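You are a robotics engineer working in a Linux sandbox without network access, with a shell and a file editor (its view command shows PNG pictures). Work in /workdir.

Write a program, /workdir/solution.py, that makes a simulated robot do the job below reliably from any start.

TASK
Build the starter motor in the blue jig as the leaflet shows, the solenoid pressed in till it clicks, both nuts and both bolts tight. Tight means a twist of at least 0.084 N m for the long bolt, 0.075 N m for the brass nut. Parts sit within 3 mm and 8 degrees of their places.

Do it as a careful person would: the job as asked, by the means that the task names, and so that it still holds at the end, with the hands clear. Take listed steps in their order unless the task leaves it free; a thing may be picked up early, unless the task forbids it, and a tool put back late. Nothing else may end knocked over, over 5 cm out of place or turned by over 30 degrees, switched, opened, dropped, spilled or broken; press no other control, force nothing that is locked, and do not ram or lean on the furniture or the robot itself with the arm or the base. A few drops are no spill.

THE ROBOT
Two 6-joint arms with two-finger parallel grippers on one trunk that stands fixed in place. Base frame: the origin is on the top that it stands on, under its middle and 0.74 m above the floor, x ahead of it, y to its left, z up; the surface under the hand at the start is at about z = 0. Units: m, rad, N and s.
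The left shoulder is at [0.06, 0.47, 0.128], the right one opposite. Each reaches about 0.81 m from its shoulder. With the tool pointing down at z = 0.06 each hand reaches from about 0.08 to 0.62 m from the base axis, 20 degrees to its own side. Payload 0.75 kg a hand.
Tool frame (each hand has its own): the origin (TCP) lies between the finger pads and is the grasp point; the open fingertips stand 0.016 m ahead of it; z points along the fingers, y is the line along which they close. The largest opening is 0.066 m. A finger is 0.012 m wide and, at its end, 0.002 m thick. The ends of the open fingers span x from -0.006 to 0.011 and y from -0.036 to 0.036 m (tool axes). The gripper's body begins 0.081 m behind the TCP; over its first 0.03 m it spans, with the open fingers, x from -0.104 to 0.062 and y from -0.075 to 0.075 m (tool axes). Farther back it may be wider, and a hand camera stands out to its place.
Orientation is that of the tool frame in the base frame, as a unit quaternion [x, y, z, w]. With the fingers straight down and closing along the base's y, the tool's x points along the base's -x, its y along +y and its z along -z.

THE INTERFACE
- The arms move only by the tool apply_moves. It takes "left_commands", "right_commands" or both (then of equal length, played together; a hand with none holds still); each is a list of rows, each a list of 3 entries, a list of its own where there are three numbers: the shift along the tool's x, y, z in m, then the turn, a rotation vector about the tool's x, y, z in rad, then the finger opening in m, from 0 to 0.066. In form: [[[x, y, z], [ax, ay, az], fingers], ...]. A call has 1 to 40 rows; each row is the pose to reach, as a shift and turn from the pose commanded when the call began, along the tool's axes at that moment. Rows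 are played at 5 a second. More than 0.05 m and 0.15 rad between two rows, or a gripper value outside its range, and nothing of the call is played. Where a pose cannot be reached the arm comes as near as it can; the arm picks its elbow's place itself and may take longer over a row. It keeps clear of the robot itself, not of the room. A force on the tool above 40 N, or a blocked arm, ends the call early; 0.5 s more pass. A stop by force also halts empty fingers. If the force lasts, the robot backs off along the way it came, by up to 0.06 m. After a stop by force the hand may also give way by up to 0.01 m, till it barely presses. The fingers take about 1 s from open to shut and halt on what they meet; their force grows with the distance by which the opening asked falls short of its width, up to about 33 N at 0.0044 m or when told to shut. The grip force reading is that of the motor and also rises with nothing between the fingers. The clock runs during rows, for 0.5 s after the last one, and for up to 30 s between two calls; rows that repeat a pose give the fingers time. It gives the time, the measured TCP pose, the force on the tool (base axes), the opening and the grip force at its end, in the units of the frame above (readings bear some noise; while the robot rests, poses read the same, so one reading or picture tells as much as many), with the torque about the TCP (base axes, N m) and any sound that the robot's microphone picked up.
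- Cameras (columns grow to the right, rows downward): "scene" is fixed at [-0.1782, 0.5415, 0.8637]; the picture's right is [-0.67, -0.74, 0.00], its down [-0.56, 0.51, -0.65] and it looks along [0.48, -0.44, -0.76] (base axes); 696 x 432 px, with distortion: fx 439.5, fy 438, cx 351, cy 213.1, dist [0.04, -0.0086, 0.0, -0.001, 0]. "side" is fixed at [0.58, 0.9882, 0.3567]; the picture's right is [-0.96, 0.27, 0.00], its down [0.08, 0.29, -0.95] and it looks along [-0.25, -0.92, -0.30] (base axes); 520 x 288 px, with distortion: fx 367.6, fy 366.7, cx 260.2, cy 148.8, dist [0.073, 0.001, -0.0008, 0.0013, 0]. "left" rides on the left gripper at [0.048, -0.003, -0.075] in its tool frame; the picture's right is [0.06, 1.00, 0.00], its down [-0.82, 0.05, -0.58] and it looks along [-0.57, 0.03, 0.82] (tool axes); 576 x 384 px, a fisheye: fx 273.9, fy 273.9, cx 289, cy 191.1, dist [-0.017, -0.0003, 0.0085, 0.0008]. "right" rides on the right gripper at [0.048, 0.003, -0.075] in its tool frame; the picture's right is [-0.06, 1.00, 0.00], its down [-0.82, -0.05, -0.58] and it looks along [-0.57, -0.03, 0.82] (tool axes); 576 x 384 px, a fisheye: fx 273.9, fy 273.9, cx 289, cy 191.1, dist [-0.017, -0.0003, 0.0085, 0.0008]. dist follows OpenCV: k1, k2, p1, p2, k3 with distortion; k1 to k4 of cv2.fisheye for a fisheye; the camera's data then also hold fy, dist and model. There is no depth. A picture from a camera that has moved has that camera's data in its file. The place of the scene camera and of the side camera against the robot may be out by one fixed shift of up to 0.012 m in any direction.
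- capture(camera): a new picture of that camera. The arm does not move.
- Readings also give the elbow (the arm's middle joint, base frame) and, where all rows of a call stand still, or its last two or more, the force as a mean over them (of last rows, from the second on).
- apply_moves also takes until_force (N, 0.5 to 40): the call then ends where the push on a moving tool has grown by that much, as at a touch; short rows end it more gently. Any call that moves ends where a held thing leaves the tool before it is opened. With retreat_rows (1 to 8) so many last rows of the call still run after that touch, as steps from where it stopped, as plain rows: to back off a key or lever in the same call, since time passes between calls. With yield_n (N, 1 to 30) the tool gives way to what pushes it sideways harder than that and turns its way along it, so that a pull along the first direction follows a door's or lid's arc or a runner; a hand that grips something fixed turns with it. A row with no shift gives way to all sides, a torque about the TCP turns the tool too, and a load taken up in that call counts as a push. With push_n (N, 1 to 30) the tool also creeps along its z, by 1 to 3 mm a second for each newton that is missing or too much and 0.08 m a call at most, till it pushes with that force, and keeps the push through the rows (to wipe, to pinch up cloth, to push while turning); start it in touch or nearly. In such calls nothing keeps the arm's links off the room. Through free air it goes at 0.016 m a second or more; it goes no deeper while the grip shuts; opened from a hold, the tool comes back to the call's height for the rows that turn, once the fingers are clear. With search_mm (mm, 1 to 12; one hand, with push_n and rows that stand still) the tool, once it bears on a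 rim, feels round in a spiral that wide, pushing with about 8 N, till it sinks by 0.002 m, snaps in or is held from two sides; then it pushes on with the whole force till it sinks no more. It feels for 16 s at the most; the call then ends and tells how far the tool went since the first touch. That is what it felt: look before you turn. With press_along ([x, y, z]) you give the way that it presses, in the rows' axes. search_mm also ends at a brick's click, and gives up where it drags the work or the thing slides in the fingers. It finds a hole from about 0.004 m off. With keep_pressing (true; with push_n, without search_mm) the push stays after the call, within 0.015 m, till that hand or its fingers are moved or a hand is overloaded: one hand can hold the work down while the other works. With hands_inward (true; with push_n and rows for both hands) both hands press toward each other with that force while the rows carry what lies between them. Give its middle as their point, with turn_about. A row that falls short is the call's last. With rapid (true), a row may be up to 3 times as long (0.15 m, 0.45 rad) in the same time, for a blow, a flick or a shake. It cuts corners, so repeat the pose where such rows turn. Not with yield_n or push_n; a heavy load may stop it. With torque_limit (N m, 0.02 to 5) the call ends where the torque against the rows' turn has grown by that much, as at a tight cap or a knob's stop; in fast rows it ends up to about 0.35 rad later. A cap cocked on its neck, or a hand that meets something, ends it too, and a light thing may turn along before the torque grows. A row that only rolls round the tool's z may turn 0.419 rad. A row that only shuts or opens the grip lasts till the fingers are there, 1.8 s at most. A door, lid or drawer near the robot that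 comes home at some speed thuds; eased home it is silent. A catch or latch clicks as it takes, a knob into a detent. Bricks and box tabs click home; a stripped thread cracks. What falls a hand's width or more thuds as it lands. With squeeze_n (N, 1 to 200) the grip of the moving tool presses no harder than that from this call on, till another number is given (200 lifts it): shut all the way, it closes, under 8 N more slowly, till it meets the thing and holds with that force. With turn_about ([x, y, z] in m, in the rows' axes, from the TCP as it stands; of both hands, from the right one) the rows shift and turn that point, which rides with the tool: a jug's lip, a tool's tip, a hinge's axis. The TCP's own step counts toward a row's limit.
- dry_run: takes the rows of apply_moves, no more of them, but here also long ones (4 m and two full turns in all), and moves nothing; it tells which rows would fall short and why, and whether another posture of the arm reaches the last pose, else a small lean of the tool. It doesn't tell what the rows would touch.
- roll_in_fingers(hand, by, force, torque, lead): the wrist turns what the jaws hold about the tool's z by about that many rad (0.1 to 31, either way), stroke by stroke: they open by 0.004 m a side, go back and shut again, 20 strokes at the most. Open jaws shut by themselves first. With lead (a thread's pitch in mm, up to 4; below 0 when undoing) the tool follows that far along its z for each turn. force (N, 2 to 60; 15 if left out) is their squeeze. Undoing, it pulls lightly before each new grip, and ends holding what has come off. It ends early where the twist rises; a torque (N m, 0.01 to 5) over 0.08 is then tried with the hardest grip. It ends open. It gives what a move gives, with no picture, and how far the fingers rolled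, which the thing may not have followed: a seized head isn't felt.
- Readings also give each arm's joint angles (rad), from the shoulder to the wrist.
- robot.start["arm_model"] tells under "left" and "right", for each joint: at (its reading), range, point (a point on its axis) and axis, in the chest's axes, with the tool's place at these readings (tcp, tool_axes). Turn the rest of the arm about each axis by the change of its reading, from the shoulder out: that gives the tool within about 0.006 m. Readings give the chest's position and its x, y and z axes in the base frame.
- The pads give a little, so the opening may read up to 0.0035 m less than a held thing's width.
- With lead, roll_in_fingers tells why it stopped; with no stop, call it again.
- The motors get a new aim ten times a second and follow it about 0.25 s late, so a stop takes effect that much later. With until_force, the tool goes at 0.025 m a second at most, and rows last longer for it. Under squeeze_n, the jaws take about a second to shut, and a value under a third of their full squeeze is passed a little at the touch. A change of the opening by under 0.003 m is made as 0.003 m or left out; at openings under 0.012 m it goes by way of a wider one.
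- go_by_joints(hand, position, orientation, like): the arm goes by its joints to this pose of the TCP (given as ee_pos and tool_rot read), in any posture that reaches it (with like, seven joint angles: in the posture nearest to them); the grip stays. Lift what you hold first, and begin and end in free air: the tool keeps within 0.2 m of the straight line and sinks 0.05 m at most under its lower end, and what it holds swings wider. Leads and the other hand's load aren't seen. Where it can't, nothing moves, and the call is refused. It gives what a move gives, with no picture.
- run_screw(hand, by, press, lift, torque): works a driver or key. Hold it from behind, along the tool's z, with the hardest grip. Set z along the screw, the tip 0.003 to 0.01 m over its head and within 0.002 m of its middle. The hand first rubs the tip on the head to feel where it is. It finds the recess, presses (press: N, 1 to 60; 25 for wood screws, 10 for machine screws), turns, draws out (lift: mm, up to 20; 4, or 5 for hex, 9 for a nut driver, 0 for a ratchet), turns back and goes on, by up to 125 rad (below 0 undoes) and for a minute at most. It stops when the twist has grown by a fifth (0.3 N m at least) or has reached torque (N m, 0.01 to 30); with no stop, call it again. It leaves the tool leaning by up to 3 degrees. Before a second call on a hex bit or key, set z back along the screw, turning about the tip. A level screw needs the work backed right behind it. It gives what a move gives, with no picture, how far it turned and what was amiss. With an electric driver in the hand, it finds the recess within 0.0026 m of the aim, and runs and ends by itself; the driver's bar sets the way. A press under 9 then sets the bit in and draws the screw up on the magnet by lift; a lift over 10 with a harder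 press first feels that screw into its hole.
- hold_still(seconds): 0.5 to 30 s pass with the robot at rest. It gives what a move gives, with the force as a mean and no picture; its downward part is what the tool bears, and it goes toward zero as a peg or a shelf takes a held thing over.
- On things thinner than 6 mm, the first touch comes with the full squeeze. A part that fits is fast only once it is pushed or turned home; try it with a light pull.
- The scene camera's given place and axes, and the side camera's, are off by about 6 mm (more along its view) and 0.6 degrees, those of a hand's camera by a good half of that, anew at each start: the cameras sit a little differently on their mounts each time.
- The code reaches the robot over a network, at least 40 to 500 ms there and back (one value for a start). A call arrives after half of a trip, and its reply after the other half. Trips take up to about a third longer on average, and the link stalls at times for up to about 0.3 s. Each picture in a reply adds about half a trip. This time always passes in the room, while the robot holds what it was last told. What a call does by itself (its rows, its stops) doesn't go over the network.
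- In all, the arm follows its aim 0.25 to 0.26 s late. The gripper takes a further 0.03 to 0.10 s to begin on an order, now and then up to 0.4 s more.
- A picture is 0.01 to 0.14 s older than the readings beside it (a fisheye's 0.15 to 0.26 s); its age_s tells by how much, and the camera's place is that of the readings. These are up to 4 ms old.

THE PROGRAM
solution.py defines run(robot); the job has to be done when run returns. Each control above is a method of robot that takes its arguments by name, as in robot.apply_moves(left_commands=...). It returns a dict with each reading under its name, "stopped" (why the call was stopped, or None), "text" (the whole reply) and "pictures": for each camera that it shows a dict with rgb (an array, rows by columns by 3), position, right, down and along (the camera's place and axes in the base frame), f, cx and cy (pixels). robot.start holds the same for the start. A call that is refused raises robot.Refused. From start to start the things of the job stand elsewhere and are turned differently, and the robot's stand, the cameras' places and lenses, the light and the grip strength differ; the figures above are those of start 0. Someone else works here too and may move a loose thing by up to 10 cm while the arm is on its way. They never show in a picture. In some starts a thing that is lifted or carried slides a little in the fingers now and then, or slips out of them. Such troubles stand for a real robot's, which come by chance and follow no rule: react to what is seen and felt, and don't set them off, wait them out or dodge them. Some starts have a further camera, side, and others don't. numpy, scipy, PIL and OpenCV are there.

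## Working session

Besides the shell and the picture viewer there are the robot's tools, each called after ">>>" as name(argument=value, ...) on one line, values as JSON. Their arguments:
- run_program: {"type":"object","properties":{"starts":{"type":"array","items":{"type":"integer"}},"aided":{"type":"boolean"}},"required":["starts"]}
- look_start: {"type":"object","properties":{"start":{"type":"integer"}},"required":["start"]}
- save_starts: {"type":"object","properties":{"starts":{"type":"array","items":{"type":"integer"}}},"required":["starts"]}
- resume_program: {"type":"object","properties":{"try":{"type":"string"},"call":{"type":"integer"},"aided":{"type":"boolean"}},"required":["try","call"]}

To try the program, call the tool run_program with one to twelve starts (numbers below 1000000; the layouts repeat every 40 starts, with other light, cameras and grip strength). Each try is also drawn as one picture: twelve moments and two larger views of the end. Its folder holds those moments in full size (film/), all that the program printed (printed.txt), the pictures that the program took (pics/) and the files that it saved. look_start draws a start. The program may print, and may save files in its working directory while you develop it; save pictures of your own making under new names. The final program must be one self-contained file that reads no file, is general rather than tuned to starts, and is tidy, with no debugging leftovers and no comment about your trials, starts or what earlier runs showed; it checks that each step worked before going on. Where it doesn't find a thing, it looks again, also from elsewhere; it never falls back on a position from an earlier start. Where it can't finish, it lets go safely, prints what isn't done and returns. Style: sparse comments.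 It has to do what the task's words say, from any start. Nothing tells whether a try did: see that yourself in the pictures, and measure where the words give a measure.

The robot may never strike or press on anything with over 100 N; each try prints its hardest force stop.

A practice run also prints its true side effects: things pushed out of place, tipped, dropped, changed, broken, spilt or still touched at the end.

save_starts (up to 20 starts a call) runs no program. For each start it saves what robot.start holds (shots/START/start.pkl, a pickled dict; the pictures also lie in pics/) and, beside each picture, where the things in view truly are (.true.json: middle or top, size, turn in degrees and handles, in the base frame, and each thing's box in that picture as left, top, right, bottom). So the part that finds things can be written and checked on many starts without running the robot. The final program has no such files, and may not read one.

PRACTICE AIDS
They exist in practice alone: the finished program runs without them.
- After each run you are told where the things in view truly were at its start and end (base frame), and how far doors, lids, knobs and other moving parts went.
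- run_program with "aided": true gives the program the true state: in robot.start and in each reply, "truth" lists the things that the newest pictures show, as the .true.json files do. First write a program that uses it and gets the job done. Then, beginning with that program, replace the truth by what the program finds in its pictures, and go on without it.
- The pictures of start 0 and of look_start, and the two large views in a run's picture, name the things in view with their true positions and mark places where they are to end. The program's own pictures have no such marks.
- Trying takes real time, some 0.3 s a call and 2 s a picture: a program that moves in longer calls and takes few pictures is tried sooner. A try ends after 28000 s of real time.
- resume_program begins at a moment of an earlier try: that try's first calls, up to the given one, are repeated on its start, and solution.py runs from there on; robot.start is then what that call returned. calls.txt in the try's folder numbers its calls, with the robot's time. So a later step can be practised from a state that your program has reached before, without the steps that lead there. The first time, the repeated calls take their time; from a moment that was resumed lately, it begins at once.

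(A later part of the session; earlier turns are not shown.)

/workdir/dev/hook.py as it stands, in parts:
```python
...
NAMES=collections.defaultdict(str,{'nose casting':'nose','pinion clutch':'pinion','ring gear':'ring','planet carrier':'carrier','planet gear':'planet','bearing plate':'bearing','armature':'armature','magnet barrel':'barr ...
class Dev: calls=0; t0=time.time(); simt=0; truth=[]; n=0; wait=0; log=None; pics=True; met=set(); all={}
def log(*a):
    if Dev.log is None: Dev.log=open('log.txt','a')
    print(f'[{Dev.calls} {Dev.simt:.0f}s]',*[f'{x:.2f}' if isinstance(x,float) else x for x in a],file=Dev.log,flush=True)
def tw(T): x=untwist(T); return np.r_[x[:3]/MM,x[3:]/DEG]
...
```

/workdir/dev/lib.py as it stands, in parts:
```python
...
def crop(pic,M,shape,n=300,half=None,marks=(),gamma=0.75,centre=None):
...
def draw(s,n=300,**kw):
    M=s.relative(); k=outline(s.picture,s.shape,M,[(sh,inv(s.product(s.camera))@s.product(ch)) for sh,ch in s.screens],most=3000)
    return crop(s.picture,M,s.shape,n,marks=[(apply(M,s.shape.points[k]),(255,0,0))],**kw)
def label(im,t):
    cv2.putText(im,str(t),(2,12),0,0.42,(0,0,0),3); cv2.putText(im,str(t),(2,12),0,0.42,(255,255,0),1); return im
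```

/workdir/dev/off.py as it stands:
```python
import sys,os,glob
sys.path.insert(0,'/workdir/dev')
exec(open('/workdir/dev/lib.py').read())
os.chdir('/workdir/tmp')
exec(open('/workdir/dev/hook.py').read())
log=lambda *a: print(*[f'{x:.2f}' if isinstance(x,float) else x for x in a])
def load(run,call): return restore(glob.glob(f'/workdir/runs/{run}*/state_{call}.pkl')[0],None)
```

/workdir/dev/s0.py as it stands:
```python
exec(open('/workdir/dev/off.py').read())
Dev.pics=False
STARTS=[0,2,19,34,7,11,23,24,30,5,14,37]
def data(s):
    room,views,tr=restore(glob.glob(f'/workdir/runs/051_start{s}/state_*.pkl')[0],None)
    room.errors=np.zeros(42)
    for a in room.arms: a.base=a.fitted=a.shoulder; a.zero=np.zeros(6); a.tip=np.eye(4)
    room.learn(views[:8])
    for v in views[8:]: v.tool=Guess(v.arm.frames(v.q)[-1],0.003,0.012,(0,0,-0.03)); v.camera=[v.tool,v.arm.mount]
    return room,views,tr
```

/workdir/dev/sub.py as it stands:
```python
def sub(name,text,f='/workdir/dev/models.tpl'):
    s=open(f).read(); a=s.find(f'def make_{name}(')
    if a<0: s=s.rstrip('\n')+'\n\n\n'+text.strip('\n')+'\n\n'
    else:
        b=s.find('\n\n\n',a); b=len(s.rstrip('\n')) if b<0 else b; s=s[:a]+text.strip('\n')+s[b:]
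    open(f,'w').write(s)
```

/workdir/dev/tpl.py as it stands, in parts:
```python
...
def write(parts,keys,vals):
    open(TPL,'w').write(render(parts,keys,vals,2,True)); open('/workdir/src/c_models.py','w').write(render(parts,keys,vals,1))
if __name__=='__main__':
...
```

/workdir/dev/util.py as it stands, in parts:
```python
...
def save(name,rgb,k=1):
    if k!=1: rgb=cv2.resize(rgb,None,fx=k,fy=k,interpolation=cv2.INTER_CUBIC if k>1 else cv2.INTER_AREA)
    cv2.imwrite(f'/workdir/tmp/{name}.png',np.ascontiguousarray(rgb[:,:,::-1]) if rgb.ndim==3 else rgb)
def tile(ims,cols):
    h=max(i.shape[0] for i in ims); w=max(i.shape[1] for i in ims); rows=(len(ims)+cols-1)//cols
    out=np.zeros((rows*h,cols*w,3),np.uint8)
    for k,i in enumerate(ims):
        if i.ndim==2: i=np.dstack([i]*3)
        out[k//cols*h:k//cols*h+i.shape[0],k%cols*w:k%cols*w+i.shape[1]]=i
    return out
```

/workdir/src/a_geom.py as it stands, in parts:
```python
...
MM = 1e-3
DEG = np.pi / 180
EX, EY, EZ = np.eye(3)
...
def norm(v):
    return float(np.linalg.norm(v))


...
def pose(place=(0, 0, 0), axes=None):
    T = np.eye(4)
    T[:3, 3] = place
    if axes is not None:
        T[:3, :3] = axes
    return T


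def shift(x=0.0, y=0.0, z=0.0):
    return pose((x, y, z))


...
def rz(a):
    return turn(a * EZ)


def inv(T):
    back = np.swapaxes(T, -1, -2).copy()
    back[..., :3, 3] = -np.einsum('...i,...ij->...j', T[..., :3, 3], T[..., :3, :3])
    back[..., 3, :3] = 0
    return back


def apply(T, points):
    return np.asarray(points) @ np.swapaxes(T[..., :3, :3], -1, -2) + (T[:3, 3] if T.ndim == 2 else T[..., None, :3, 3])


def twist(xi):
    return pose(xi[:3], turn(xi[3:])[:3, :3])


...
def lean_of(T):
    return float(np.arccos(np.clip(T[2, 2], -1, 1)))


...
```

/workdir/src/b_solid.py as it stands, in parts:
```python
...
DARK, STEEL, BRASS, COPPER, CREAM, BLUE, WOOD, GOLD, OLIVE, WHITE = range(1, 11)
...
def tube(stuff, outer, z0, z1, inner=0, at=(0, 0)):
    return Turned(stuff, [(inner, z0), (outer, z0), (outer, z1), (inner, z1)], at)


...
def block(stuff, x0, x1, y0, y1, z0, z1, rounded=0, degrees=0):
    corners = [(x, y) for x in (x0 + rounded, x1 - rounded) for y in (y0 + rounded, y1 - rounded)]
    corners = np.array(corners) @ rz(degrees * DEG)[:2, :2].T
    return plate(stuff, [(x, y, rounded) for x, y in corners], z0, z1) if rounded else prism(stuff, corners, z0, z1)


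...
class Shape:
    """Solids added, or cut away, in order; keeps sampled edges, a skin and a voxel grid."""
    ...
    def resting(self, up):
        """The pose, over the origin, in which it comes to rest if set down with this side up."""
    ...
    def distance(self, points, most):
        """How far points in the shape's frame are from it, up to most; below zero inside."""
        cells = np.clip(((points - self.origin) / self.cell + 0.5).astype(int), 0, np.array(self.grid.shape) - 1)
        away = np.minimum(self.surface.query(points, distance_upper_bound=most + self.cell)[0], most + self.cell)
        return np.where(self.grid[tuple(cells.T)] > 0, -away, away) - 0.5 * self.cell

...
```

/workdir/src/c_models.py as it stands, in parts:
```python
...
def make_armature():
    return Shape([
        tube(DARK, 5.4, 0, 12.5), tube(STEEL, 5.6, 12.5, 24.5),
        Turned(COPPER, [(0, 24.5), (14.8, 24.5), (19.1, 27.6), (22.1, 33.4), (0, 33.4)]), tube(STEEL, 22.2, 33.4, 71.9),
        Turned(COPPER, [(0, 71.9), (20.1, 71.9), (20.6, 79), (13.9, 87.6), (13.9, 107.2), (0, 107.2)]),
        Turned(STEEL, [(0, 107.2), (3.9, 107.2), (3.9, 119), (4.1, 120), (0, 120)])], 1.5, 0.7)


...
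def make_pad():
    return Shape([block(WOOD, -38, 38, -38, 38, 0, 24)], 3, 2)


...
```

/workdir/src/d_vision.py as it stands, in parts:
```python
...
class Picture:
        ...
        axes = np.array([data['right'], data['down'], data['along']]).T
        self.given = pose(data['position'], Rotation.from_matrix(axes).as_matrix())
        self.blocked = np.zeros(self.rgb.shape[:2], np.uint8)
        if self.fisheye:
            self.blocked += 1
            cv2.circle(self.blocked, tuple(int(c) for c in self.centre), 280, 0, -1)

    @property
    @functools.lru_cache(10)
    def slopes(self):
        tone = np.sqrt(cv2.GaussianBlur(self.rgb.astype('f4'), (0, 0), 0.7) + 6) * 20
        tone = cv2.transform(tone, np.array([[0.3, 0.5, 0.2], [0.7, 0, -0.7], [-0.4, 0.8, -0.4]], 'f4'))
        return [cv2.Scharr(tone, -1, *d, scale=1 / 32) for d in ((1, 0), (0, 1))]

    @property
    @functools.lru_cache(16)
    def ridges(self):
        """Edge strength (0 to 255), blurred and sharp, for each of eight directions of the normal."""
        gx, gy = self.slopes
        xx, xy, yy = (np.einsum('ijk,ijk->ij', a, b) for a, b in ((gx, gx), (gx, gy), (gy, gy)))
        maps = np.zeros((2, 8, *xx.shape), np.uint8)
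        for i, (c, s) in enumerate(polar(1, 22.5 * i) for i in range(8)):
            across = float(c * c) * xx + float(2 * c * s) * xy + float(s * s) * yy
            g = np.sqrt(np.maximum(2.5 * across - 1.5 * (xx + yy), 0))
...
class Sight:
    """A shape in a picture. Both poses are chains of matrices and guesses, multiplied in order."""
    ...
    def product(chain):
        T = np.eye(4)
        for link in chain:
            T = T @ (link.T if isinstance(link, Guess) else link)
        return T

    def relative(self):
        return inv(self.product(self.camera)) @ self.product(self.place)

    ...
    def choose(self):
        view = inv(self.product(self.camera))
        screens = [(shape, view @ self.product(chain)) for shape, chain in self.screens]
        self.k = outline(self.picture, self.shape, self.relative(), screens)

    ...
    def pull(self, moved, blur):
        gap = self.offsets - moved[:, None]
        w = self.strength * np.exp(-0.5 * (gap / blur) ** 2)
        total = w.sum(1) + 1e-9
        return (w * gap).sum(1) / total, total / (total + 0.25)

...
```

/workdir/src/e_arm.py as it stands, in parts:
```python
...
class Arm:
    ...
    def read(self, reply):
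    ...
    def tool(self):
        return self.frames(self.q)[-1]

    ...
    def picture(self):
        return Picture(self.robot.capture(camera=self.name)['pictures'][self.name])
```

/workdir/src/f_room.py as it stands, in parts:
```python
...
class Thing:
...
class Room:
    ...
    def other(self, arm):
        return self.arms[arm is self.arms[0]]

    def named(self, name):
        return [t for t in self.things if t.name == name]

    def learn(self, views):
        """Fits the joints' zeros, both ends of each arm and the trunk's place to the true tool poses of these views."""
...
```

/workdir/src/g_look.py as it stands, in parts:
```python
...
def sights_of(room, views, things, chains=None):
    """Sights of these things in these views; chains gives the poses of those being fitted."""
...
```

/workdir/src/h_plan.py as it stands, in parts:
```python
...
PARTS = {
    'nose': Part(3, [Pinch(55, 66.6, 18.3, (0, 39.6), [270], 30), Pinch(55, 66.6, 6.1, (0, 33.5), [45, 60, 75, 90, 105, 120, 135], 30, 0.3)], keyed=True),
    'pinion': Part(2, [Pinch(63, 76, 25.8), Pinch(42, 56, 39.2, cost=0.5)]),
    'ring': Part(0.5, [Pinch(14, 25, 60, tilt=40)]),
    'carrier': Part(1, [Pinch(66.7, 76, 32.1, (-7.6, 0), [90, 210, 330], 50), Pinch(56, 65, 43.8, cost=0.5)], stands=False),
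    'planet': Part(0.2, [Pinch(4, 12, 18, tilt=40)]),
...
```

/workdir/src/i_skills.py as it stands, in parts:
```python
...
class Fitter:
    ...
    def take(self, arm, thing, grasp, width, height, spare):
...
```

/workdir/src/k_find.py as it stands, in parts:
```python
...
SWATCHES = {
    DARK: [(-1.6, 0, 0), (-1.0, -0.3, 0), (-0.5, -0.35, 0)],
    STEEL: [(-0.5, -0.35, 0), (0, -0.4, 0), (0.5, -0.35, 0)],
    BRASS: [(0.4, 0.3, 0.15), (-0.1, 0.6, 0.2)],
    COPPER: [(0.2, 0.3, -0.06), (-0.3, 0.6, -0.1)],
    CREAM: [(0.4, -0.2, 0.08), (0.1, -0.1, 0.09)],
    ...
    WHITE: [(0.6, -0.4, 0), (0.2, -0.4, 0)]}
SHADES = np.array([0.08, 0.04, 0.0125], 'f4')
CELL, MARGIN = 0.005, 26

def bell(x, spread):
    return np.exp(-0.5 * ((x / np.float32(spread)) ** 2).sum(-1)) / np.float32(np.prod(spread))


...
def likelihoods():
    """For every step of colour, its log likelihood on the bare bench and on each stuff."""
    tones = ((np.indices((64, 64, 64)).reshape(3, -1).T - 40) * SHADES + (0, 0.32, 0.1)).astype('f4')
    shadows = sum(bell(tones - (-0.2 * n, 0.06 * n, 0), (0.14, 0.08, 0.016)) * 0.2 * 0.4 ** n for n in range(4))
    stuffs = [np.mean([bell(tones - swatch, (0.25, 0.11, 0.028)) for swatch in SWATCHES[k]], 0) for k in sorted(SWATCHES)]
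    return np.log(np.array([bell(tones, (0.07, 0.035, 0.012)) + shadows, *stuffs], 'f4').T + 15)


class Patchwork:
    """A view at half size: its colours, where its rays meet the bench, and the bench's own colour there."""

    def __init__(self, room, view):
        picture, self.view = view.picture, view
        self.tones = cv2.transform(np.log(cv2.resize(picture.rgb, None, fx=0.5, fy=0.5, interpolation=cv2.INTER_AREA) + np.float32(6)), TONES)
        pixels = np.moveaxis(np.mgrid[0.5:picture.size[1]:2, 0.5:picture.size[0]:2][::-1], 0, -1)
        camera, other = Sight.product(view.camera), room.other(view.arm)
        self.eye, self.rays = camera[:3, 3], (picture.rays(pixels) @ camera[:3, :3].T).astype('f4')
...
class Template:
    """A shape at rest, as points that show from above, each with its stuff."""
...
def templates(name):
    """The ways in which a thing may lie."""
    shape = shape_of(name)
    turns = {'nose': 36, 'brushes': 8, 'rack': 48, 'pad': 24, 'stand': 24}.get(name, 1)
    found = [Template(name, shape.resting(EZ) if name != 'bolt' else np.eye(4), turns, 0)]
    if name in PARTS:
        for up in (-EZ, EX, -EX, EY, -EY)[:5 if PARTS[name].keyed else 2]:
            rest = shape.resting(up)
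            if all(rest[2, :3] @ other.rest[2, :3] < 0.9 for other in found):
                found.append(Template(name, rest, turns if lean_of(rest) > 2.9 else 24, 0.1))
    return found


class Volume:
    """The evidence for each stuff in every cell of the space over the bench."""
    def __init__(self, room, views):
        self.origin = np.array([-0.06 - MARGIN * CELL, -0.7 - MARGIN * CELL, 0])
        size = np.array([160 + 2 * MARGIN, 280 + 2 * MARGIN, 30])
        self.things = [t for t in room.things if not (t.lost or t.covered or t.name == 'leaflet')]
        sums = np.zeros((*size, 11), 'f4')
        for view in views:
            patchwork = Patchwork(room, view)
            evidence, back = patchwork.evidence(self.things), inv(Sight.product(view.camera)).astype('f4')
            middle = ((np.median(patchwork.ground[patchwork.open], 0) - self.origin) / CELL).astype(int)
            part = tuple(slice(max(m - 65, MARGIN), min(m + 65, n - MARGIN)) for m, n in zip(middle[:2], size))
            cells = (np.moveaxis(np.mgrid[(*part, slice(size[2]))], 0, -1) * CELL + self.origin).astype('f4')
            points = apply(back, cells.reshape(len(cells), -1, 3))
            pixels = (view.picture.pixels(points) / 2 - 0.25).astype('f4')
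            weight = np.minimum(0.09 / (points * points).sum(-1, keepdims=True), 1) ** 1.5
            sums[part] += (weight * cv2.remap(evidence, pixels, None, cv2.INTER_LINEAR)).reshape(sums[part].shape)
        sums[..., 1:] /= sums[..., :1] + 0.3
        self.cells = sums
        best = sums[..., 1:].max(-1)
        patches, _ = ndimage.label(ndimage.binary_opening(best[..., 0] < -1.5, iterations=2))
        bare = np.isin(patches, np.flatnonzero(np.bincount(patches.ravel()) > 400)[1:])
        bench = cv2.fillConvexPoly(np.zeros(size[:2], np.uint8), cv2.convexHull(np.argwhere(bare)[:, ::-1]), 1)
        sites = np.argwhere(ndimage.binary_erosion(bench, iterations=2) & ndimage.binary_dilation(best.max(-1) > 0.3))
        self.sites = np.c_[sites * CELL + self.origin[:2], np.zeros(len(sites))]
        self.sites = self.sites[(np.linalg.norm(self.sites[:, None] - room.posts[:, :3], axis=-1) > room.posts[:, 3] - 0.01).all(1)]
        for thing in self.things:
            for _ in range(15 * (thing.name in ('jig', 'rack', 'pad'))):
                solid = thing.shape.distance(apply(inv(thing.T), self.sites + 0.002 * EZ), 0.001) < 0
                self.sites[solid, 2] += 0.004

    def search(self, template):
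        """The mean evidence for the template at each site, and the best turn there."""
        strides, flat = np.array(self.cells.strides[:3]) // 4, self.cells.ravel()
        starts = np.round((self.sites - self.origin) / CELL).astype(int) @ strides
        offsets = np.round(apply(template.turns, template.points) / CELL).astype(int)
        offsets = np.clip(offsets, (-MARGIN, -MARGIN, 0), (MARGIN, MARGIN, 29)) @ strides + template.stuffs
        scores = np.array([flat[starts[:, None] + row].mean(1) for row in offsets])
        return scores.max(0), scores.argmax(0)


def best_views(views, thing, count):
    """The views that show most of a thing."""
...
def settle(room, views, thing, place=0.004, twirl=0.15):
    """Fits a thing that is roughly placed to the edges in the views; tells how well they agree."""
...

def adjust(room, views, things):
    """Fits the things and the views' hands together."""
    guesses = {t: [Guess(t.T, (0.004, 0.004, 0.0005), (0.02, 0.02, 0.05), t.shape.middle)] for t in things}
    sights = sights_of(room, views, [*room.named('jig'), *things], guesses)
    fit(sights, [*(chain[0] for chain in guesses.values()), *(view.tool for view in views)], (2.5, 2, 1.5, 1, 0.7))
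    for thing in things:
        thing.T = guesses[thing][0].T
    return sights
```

```bash
cd /workdir; python3 - <<'E'
def sub(f,a,b,n=1):
    s=open(f).read(); assert s.count(a)>=1,(f,a); open(f,'w').write(s.replace(a,b) if n==0 else s.replace(a,b,n))
sub('dev/models.tpl','tube(STEEL, «22.23»','tube(DARK, «22.23»')
sub('src/c_models.py','tube(STEEL, 22.2, 33.4','tube(DARK, 22.2, 33.4')
s=open('src/k_find.py').read()
a=s.index('    DARK: [('); b=s.index('SHADES =')
s=s[:a]+'''    DARK: [(-0.5, -0.29, 0), (-0.9, -0.3, 0), (-1.6, -0.25, 0), (-0.65, 0.01, 0), (-1.3, 0.03, 0.01)],
    STEEL: [(0.5, -0.35, 0.01), (0.1, -0.35, 0.01), (-0.5, -0.3, 0.02), (-0.4, 0, -0.01)],
    BRASS: [(0.2, 0.2, 0.14), (0, 0.45, 0.24), (-0.3, 0.73, 0.32)],
    COPPER: [(0.1, 0.35, -0.01), (-0.3, 0.4, -0.02), (-0.7, 0.6, -0.03)],
    CREAM: [(0.35, -0.21, 0.06), (0.05, -0.15, 0.07)],
    BLUE: [(-0.1, -0.7, -0.04), (-0.3, -1.1, -0.03), (-0.8, -1, 0)],
    WOOD: [(0.3, 0.16, 0.06), (0.2, 0.1, 0.08), (-0.45, 0.36, 0.07)],
    GOLD: [(0.6, -0.21, 0.05), (0.3, -0.08, 0.11), (-0.1, -0.04, 0.11), (-0.5, 0.22, 0.1)],
    OLIVE: [(-0.1, 0.35, 0.16), (-0.5, 0.35, 0.15), (-0.8, 0.46, 0.17)],
    WHITE: [(0.5, -0.38, 0), (0.25, -0.42, -0.01)]}
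'''+s[b:]
a=s.index('    shadows = sum'); b=s.index('class Patchwork')
s=s[:a]+'''    bench = sum(bell(tones - (-0.15 * n, 0.02 * n, 0), np.multiply((0.07, 0.03, 0.01), 1 + 0.2 * n)) * 0.2 ** n for n in range(5))
    stuffs = [np.mean([bell(tones - swatch, (0.24, 0.07, 0.02) + np.abs(swatch) * (0.05, 0.2, 0.2)) for swatch in swatches], 0)
              for swatches in SWATCHES.values()]
    return np.log(np.array([bench, *stuffs], 'f4').T + 12)


'''+s[b:]
s=s.replace('''    def search(self, template):''','''    def mean(self, template, T):
        """The mean evidence for the template's thing at this pose."""
        cells = (apply(T @ inv(template.rest), template.points) - self.origin) / CELL
        return ndimage.map_coordinates(self.cells, [*cells.T, template.stuffs], order=1, mode='nearest').mean()

    def search(self, template):''')
s=s.replace('''def adjust(room''','''def clashes(thing, other):
    """Whether two things would have to reach into each other."""
    if norm(thing.middle - other.middle) > thing.shape.radius + other.shape.radius:
        return False
    small, large = sorted((thing, other), key=lambda t: t.shape.radius)
    points = apply(inv(large.T) @ small.T, small.shape.skin[:300])
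    if large.name not in PARTS:
        return (large.shape.distance(points, 0.005) < -0.003).mean() > 0.25
    return (large.shape.distance(points, 0.005) < 0.002).mean() > 0.2


def identify(room, views, missing):
    """Finds as many of the missing things as the views show, the surest first; gives those found."""
    volume, found = Volume(room, views), []
    kinds = [template for name in sorted({t.name for t in missing}) for template in templates(name)]
    means, turns = (np.array(table) for table in zip(*map(volume.search, kinds)))
    worth = np.array([kind.size * (1 - kind.doubt) for kind in kinds])
    hopes, checked = (means + 0.3) * (means > 0) * worth[:, None], []
    for _ in range(400):
        wanted = {t.name: t for t in missing if t not in found}
        hopes[[kind.name not in wanted for kind in kinds]] = 0
        checked = [c for c in checked if c[1].name in wanted and not any(clashes(c[1], t) for t in found[-1:])]
        score, best = max(checked, key=lambda c: c[0], default=(0, None))
        if score > hopes.max(initial=0):
            thing = wanted[best.name]
            thing.T, thing.lost = best.T, False
            found.append(thing)
            log('found', thing.name, score, best.note, thing.middle / MM, lean_of(thing.T) / DEG)
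            checked = [c for c in checked if c[1] is not best]
            hopes[:, cKDTree(apply(thing.T, thing.shape.skin)[:, :2]).query(volume.sites[:, :2])[0] < 0.004 * (thing.name in PARTS)] = 0
            continue
        if not hopes.any():
            break
        k, site = np.unravel_index(hopes.argmax(), hopes.shape)
        kind, place = kinds[k], volume.sites[site]
        thing = Thing(kind.name, pose(place) @ kind.turns[turns[k, site]] @ kind.rest)
        hopes[k, np.linalg.norm(volume.sites - place, axis=1) < 0.5 * thing.shape.radius + 0.008] = 0
        if not any(clashes(thing, t) for t in volume.things + found):
            edges = settle(room, views, thing)
            mean = volume.mean(kind, thing.T)
            thing.note = np.array([edges * 10, mean])
            Dev.tried.append((thing.name, thing.T, edges, mean, kind.size))
            if edges > 0.36 and mean > 0.1:
                checked.append((mean * worth[k] * min(1, (edges - 0.25) / 0.45), thing))
    return found


def adjust(room''')
open('src/k_find.py','w').write(s)
E
echo "Dev.tried=[]" >> dev/hook.py
cat > dev/t8.py <<'E'
exec(open('/workdir/dev/s0.py').read())
ALL=['rack','pad','stand','nose','pinion','ring','carrier','planet','planet','planet','bearing','armature','barrel','plunger','solenoid','brushes','cover','nut','nut','bolt','bolt']
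for s in [int(a) for a in sys.argv[1:]]:
    room,views,tr=data(s); t0=time.time(); ref,_=pickle.load(open(f'/workdir/tmp/ref{s}.pkl','rb'))
    missing=[Thing(n,np.eye(4)) for n in ALL]
    for t in missing: t.lost=True
    room.things+=missing
    f=identify(room,views,missing); print(s,time.time()-t0,len(Dev.tried),[t.name for t in missing if t.lost],[t.name for t in f if min(norm(apply(T,t.shape.middle)-t.middle) for n,T in ref if n==t.name)>0.006])
E
cd dev; python3 t8.py 2
```

```text
learn 8 [0.8 0.5 0.3 0.2 0.2 0.1] trunk [-0.4 -4.  -0.1]
found rack 70.94 [6.9 2.6] [475.8 335.8  20.4] 0.82
found nose 56.63 [6.3 2.7] [281.  266.2  33.6] 0.27
found pad 53.40 [8.  2.8] [ 362.  -130.5    7.6] 1.92
found stand 46.85 [7.8 2.6] [459.3 -66.1  20.4] 0.22
found ring 33.00 [7.2 2.6] [266.4 508.2  13.2] 177.80
found bearing 32.18 [6.7 2.7] [154.7  -4.1   6. ] 0.14
found barrel 20.62 [6.3 1.9] [ 252.5 -430.2   44.7] 0.45
found solenoid 20.02 [6.1 1.6] [ 585.1 -239.8   26.1] 91.32
found carrier 15.39 [5.1 2.5] [458.1 147.2  36.7] 0.65
found cover 14.77 [4.8 1.7] [ 244.6 -284.2   19.6] 1.64
found brushes 13.63 [5.4 1.3] [182.1 -80.1  12.3] 7.33
found armature 12.93 [6.1 1.5] [384.  298.3  58.8] 0.10
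found pinion 12.89 [7.4 1.4] [441.6  74.   37.7] 0.13
found plunger 11.90 [5.1 2.7] [252.2 281.8  13. ] 90.92
found planet 8.32 [7.  1.5] [216.1 131.    7.4] 1.19
found planet 8.01 [7.2 1.4] [102.4 183.5   6.7] 2.10
found planet 7.80 [7.3 1.4] [119.6 222.7   7.4] 2.22
found nut 7.74 [8.2 1.6] [479.1 418.3   4.8] 0.10
found nut 5.73 [7.1 1.2] [479.7 332.6   4.9] 0.16
2 21.291346073150635 183 ['bolt', 'bolt'] ['plunger', 'nut', 'nut']
```

```bash
cd /workdir/dev; cat > t9.py <<'E'
exec(open('/workdir/dev/s0.py').read())
log=lambda *a:0
R=collections.defaultdict(list)
var={'pad':[(a,h) for a in (35,38,40) for h in (18,20,22,24)],'stand':[(a,h) for a in (0,) for h in (38,40,42,44)],'rack':[(a,h) for a in (0,) for h in (38,40,42,44)]}
mk={'pad':lambda a,h:Shape([block(WOOD,-a,a,-a,a,0,h)],3,2),'stand':lambda a,h:Shape([block(WOOD,-45,45,-28,28,0,h)],3,2),'rack':lambda a,h:Shape([block(WOOD,-30,30,-115,115,0,h)],3,2)}
for s in STARTS[:8]:
    room,views,tr=data(s); th,tools=pickle.load(open(f'/workdir/tmp/ref{s}.pkl','rb'))
    room.things=[Thing(n,T) for n,T in th][:23]
    for v,T in zip(views,tools): v.tool.T=T
    for t in room.things[2:5]:
        sg=sights_of(room,best_views(views,t,8),[t]); rows=[]
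        # linear fit of the four side offsets and top height from edge residuals
        A=[];b=[]
        for g in sg:
            g.choose()
            if len(g.k)<8: continue
            g.search(4); gap,w=g.pull(np.zeros(len(g.k)),2.0); P=t.shape.points[g.k]
            J=g.J[:,:3]; top=P[:,2]>t.shape.high[2]-1e-4; ex=np.abs(P[:,0])>t.shape.high[0]-1e-4; ey=np.abs(P[:,1])>t.shape.high[1]-1e-4
            A.append(np.c_[J[:,0]*np.sign(P[:,0])*ex,J[:,1]*np.sign(P[:,1])*ey,J[:,2]*top,g.J[:,[0,1,5]]]*w[:,None]); b.append(gap*w)
        x=np.linalg.lstsq(np.concatenate(A),np.concatenate(b),rcond=None)[0]
        R[t.name].append(np.r_[x[:3]/MM,t.T[2,3]/MM,(inv(room.things[0].T@rz(np.pi/2))@t.T)[:2,3]/MM])
for n,r in R.items(): print(n); print(np.array(r).T)
E
python3 t9.py
```

```text
rack
[[ -0.1  -0.1  -0.1   0.   -0.1   0.1  -0.1   0.1]
 [ -0.2  -0.1  -0.1   0.2  -0.   -0.   -0.1  -0. ]
 [  0.1   0.2   0.3  -0.1   0.1   0.1   0.2  -0. ]
 [  0.5  -0.5  -1.6  -0.2   0.6  -0.7   0.   -0.4]
 [154.9 155.2 155.  156.1 155.  155.3 155.3 149.2]
 [270.8 270.8 270.7 270.1 270.7 270.2 270.6 198.3]]
pad
[[  -0.5   -0.5   -0.6   -0.3   -0.2   -0.2   -0.2   -0.3]
 [  -0.2   -0.3   -0.3   -0.6   -0.5   -0.2   -0.7   -0.4]
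 [  -0.1   -0.2   -0.    -0.3   -0.1   -0.4   -0.2   -0.3]
 [  -1.2   -1.3   -1.9   -1.7   -1.3   -1.7   -1.7   -1.1]
 [  40.5   39.9   40.2   40.    39.9   39.4   40.    39.4]
 [-195.9 -195.9 -195.9 -195.7 -195.6 -195.7 -195.4 -196.1]]
stand
[[  -0.2   -0.1    0.1    0.    -0.1   -0.2   -0.1   -0.6]
 [  -0.2   -0.1   -0.    -0.1   -0.    -0.    -0.2    1.7]
 [   0.2    0.2    0.     0.1    0.3    0.2    0.4    0.1]
 [  -0.2   -0.9   -1.3   -1.1   -0.5   -1.2   -1.4   -0.6]
 [ 106.1  138.5  131.   148.5  162.9  140.5  164.7  149.8]
 [ -57.8 -132.3 -153.5 -220.6 -148.8  -93.5 -145.1  128.2]]
```

```bash
cd /workdir; python3 - <<'E'
def sub(f,a,b,n=1):
    s=open(f).read(); assert s.count(a)>=1,(f,a); open(f,'w').write(s.replace(a,b) if n==0 else s.replace(a,b,n))
sub('src/c_models.py','-38, 38, -38, 38, 0, 24','-37.7, 37.7, -37.7, 37.7, 0, 23')
sub('dev/models.tpl','-38, 38, -38, 38, 0, 24','-37.7, 37.7, -37.7, 37.7, 0, 23')
sub('src/k_find.py',"found.append(Template(name, rest, turns if lean_of(rest) > 2.9 else 24, 0.1))","found.append(Template(name, rest, *((turns, 0.5) if lean_of(rest) > 2.9 else (24, 0.15))))")
sub('src/k_find.py',"    found = [Template(name, shape.resting(EZ) if name != 'bolt' else np.eye(4), turns, 0)]","    found = [Template(name, shape.resting(EZ), turns, 0)] * (name != 'bolt')")
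sub('src/k_find.py',"(-EZ, EX, -EX, EY, -EY)[:5 if PARTS[name].keyed else 2]","(EX, -EZ, -EX, EY, -EY)[:1 if name == 'bolt' else 5 if PARTS[name].keyed else 2]")
s=open('src/k_find.py').read()
s+='''

def find_bolts(room, views, missing):
    """Looks for the missing bolts in the holes of their stand."""
    for stand, x in itertools.product(room.named('stand'), (-0.022, 0.022)):
        bolt, lost = Thing('bolt', stand.T @ shift(x, 0, 0.004)), [t for t in missing if t.name == 'bolt' and t.lost]
        taken = any(norm(t.middle - bolt.middle) < 0.02 for t in room.named('bolt') if not t.lost)
        if lost and not stand.lost and not taken and (edges := settle(room, views, bolt, 0.002, 0.4)) > 0.36:
            lost[0].T, lost[0].lost = bolt.T, False
            log('bolt', edges, tw(inv(stand.T) @ bolt.T))


TIERS = (['rack', 'pad', 'stand', 'nose'],
         ['barrel', 'solenoid', 'cover', 'brushes', 'ring', 'bearing', 'armature', 'pinion', 'carrier'],
         ['plunger', 'planet', 'nut', 'bolt'])


def recognise(room, views):
    """Looks for all that is lost in these views, the large things first."""
    for tier in TIERS:
        find_bolts(room, views, [t for t in room.things if t.name in tier])
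        missing = [t for t in room.things if t.lost and t.name in tier]
        if missing and identify(room, views, missing):
            adjust(room, views, [t for t in room.things if not (t.lost or t.seated) and t.name not in ('jig', 'leaflet')])
'''
open('src/k_find.py','w').write(s)
E
cat > dev/t8.py <<'E'
exec(open('/workdir/dev/s0.py').read())
ALL=['rack','pad','stand','nose','pinion','ring','carrier','planet','planet','planet','bearing','armature','barrel','plunger','solenoid','brushes','cover','nut','nut','bolt','bolt']
L=[]
log=lambda *a:L.append(a)
import resource
for s in [int(a) for a in sys.argv[1:]]:
    room,views,tr=data(s); t0=time.time(); L.clear(); Dev.tried=[]
    missing=[Thing(n,np.eye(4)) for n in ALL]
    for t in missing: t.lost=True
    room.things+=missing
    recognise(room,views); room.learn(views); G=twist(room.errors[36:])
    err={}
    for t in missing:
        c=[(norm(apply(G,x['centre'])-t.middle),x['tilt']) for x in tr if NAMES[x['name']]==t.name]
        if c and not t.lost: err[t]=min(c)
    print(s,round(time.time()-t0),len(Dev.tried),'lost',[t.name for t in missing if t.lost],'wrong',[(t.name,round(e[0]/MM),e[1],round(lean_of(t.T)/DEG)) for t,e in err.items() if e[0]>0.007 or abs(e[1]-lean_of(t.T)/DEG)>6],'med',round(np.median([e[0] for e in err.values()])/MM,1),resource.getrusage(0).ru_maxrss//1000)
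    print('   ',*[f'{a[1][:3]} {a[3][0]:.0f}/{a[3][1]:.1f}' if a[0]=='found' else f'bolt {a[1]:.2f}' for a in L if a[0] in ('found','bolt')],flush=True)
    pickle.dump(([(t.name,t.T) for t in room.things if not t.lost],[w.tool.T for w in views],Dev.tried),open(f'/workdir/tmp/res{s}.pkl','wb'))
E
cd dev; (OMP_NUM_THREADS=1 python3 t8.py 0 2 19 34 7 11 & OMP_NUM_THREADS=1 python3 t8.py 23 24 30 5 14 37; wait)
```

```text
23 35 122 lost [] wrong [] med 2.7 554
    rac 6/2.7 nos 7/2.6 pad 8/2.7 sta 7/2.6 cov 6/2.4 bea 7/2.7 sol 6/2.0 bar 7/2.1 rin 6/2.4 bru 5/1.6 pin 7/1.4 arm 6/0.9 car 4/2.2 bolt 0.67 bolt 0.65 pla 8/1.4 pla 8/1.3 pla 7/1.3 plu 6/1.4 nut 6/1.4 nut 6/0.8
0 39 182 lost [] wrong [('barrel', 7, 0, 0), ('solenoid', 7, 91, 92), ('cover', 8, 0, 1), ('nut', 8, 0, 1), ('nut', 178, 0, 2)] med 4.9 549
    nos 7/2.7 rac 7/2.4 pad 8/2.6 sta 7/2.4 cov 6/2.3 bea 7/2.5 rin 6/2.4 sol 6/1.8 bar 7/1.5 bru 6/1.6 arm 7/1.3 pin 7/1.4 car 5/1.6 bolt 0.71 bolt 0.57 pla 7/1.5 pla 8/1.3 plu 6/1.2 nut 6/1.3 pla 7/0.8 nut 5/1.2
24 39 160 lost [] wrong [('plunger', 522, 0, 87)] med 4.1 594
    rac 8/2.4 nos 7/2.6 pad 7/2.8 sta 7/2.6 bea 7/2.6 rin 5/2.5 sol 6/1.7 bar 6/1.7 bru 5/1.5 pin 6/1.8 cov 5/1.5 arm 6/1.0 car 5/2.0 bolt 0.62 bolt 0.59 pla 7/1.3 plu 4/2.1 nut 6/1.3 nut 6/1.2 pla 6/1.1 pla 6/1.1
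2 36 93 lost [] wrong [] med 3.6 590
    rac 7/2.6 nos 6/2.7 pad 8/2.7 sta 8/2.6 bea 7/2.7 rin 5/2.6 bar 7/1.9 sol 6/1.6 car 5/2.5 cov 5/1.7 bru 5/1.3 pin 7/1.4 arm 6/1.5 bolt 0.66 bolt 0.67 pla 7/1.5 pla 7/1.4 pla 7/1.3 nut 6/1.3 plu 6/1.4 nut 6/1.2
30 34 128 lost [] wrong [('brushes', 322, 30, 171)] med 2.8 616
    rac 8/2.7 nos 6/2.7 sta 7/2.6 pad 6/2.7 bea 6/2.7 rin 6/2.4 sol 6/1.7 bar 6/1.7 car 5/2.5 arm 6/1.3 pin 7/1.2 cov 4/1.5 bru 4/0.7 bolt 0.54 bolt 0.56 pla 7/1.4 plu 6/1.8 pla 7/1.2 pla 7/1.2 nut 6/1.6 nut 5/1.2
19 38 195 lost [] wrong [('barrel', 8, 0, 0), ('plunger', 8, 0, 3), ('solenoid', 7, 91, 91), ('cover', 7, 0, 2)] med 4.9 612
    rac 7/2.5 nos 6/2.7 pad 7/2.6 sta 7/2.6 bea 6/2.7 rin 6/2.4 bar 6/2.0 bru 6/1.6 sol 6/1.5 car 5/2.3 cov 4/1.7 arm 7/0.9 pin 7/0.8 bolt 0.62 bolt 0.51 pla 8/1.4 pla 8/1.3 pla 7/1.2 nut 7/1.2 plu 5/1.5 nut 6/1.0
5 34 162 lost [] wrong [('pinion', 8, 0, 1), ('planet', 7, 0, 0), ('barrel', 7, 0, 0)] med 5.1 616
    rac 7/2.4 nos 7/2.5 pad 8/2.7 sta 7/2.6 bea 7/2.4 rin 5/2.4 bar 6/2.0 sol 6/1.8 bru 6/1.6 arm 6/1.5 car 5/2.2 cov 5/1.5 pin 6/0.6 bolt 0.63 bolt 0.62 pla 7/1.5 pla 8/1.4 pla 7/1.4 plu 6/1.6 nut 6/1.1 nut 5/1.1
34 34 145 lost [] wrong [('pinion', 8, 0, 0), ('plunger', 9, 0, 8)] med 6.2 612
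    rac 7/2.6 nos 6/2.7 pad 7/2.7 sta 7/2.6 bea 6/2.8 rin 6/2.7 car 7/2.4 sol 5/1.8 bar 6/1.5 arm 6/1.6 bru 5/1.6 cov 5/1.5 pin 7/1.2 bolt 0.56 bolt 0.62 pla 8/1.5 pla 7/1.5 pla 7/1.1 nut 6/1.4 plu 5/0.9 nut 6/0.7
7 31 133 lost [] wrong [('nose', 11, 0, 0), ('pinion', 11, 0, 0), ('ring', 11, 0, 2), ('carrier', 11, 0, 1), ('planet', 10, 0, 1), ('planet', 10, 0, 1), ('planet', 10, 0, 2), ('bearing', 10, 0, 1), ('armature', 11, 90, 90), ('barrel', 7, 0, 1), ('plunger', 9, 0, 1), ('solenoid', 9, 91, 92), ('brushes', 10, 8, 7), ('cover', 9, 0, 2), ('bolt', 9, 1, 1), ('bolt', 9, 0, 0)] med 9.8 612
    rac 7/2.7 pad 8/2.8 nos 6/2.7 sta 7/2.6 cov 6/2.3 bea 7/2.7 sol 6/2.0 rin 6/2.3 bar 7/1.9 bru 6/1.5 arm 6/1.6 pin 7/1.4 car 5/1.5 bolt 0.63 bolt 0.63 pla 7/1.4 pla 7/1.3 pla 7/1.3 plu 5/1.5 nut 6/1.2 nut 6/1.2
14 34 288 lost [] wrong [] med 2.5 616
    rac 7/2.7 nos 6/2.7 pad 7/2.7 sta 7/2.7 bea 7/2.5 car 7/2.5 rin 5/2.6 bar 6/1.9 bru 5/1.5 cov 5/1.6 pin 7/1.4 arm 6/1.5 sol 4/1.1 bolt 0.53 bolt 0.60 pla 7/1.6 pla 7/1.4 nut 6/1.6 plu 5/1.6 pla 7/1.6 nut 5/1.2
37 31 111 lost [] wrong [] med 2.9 616
    rac 8/2.7 pad 8/2.8 nos 6/2.7 sta 7/2.6 cov 6/2.4 bea 6/2.7 sol 6/1.9 rin 5/2.5 bar 6/1.8 bru 6/1.5 pin 6/1.9 arm 6/1.5 car 4/2.5 bolt 0.58 bolt 0.60 pla 7/1.4 pla 7/1.4 nut 7/1.4 plu 5/1.5 pla 6/0.9 nut 5/1.0
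11 33 129 lost [] wrong [('brushes', 587, 8, 173)] med 2.9 612
    rac 6/2.6 pad 8/2.8 nos 6/2.7 sta 7/2.7 bea 6/2.7 rin 6/2.4 bar 6/1.7 sol 5/1.9 arm 6/1.5 car 5/1.9 cov 4/1.7 pin 5/1.8 bru 4/0.9 bolt 0.47 bolt 0.58 pla 7/1.5 nut 6/1.8 pla 6/1.4 pla 7/1.5 plu 6/1.0 nut 5/1.1
```

```bash
cd /workdir; python3 - <<'E'
def sub(f,a,b,n=1):
    s=open(f).read(); assert s.count(a)>=1,(f,a); open(f,'w').write(s.replace(a,b) if n==0 else s.replace(a,b,n))
sub('src/d_vision.py','lru_cache(10)','lru_cache(5)'); sub('src/d_vision.py','lru_cache(16)','lru_cache(8)')
s=open('src/k_find.py').read()
a=s.index("        self.origin = np.array([-0.06"); b=s.index("        patches, _ =")
s=s[:a]+'''        self.origin, size = np.array([-0.08, -0.75, 0]), (170, 300)
        self.things = [t for t in room.things if not (t.lost or t.covered or t.name == 'leaflet')]
        self.cells = np.zeros((*size, 28, 11), 'f4')
        for view in views:
            patchwork = Patchwork(room, view)
            evidence, back = patchwork.evidence(self.things), inv(Sight.product(view.camera))
            middle = np.clip((np.median(patchwork.ground[patchwork.open], 0) - self.origin)[:2] // CELL, 0, size).astype(int)
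            part = tuple(slice(max(m - 65, 0), min(m + 65, n)) for m, n in zip(middle, size))
            ground = apply(back, np.moveaxis(np.mgrid[(*part, slice(1))], 0, -1)[:, :, 0] * CELL + self.origin)
            for level in range(self.cells.shape[2]):
                points = (ground + level * CELL * back[:3, 2]).astype('f4')
                pixels = (view.picture.pixels(points) / 2 - 0.25).astype('f4')
                weight = np.minimum(0.09 / (points * points).sum(-1, keepdims=True), 1) ** 1.5
                self.cells[(*part, level)] += weight * cv2.remap(evidence, pixels, None, cv2.INTER_LINEAR)
        for row in self.cells:
            row /= row[..., :1] + 0.3
        best = self.cells[..., 1:].max(-1)
'''+s[b:]
s=s.replace("size[:2]","size").replace("CELL, MARGIN = 0.005, 26","CELL = 0.005")
s=s.replace('''        offsets = np.round(apply(template.turns, template.points) / CELL).astype(int)
        offsets = np.clip(offsets, (-MARGIN, -MARGIN, 0), (MARGIN, MARGIN, 29)) @ strides + template.stuffs
        scores = np.array([flat[starts[:, None] + row].mean(1) for row in offsets])
''','''        offsets = np.round(apply(template.turns, template.points) / CELL).astype(int) @ strides + template.stuffs
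        scores = np.array([sum(flat.take(starts + offset, mode='clip') for offset in row) / len(row) for row in offsets])
''').replace("strides, flat = np.array(self.cells.strides[:3]) // 4","strides, flat = np.array(self.cells.strides[:3]) // self.cells.itemsize")
open('src/k_find.py','w').write(s)
E
cat > dev/t10.py <<'E'
exec(open('/workdir/dev/s0.py').read())
log=lambda *a:0
ims=[]
for s,n in [(int(a.split(':')[0]),a.split(':')[1]) for a in sys.argv[1:]]:
    room,views,tr=data(s); th,tools,tried=pickle.load(open(f'/workdir/tmp/res{s}.pkl','rb'))
    room.things=[Thing(a,T) for a,T in th]
    for v,T in zip(views,tools): v.tool.T=T
    G=twist(room.errors[36:])
    for t in room.named(n)[:1]:
        for g in sights_of(room,best_views(views,t,3),[t]): ims.append(label(draw(g,230,half=0.06),f'{s} {(t.middle*1000).astype(int)}'))
        c=[apply(G,x['centre']) for x in tr if NAMES[x['name']]==n][0]
        print(s,[(int(lean_of(T)/DEG),round(e,2),round(float(m),2)) for a,T,e,m,_ in tried if a==n and norm(apply(T,t.shape.middle)-c)<0.03])
        t.T=pose(c-t.shape.middle)
        for g in sights_of(room,best_views(views,t,3),[t]): ims.append(crop(g.picture,g.relative(),g.shape,230,half=0.06))
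        ims+=[ims[0]*0]*(-len(ims)%6)
save('a',tile(ims,6))
E
cd dev; python3 t10.py 24:plunger 30:brushes 11:brushes
```

```text
24 [(1, 0.52, 1.4)]
30 [(6, 0.31, 0.75)]
11 [(175, 0.3, 0.69)]
```

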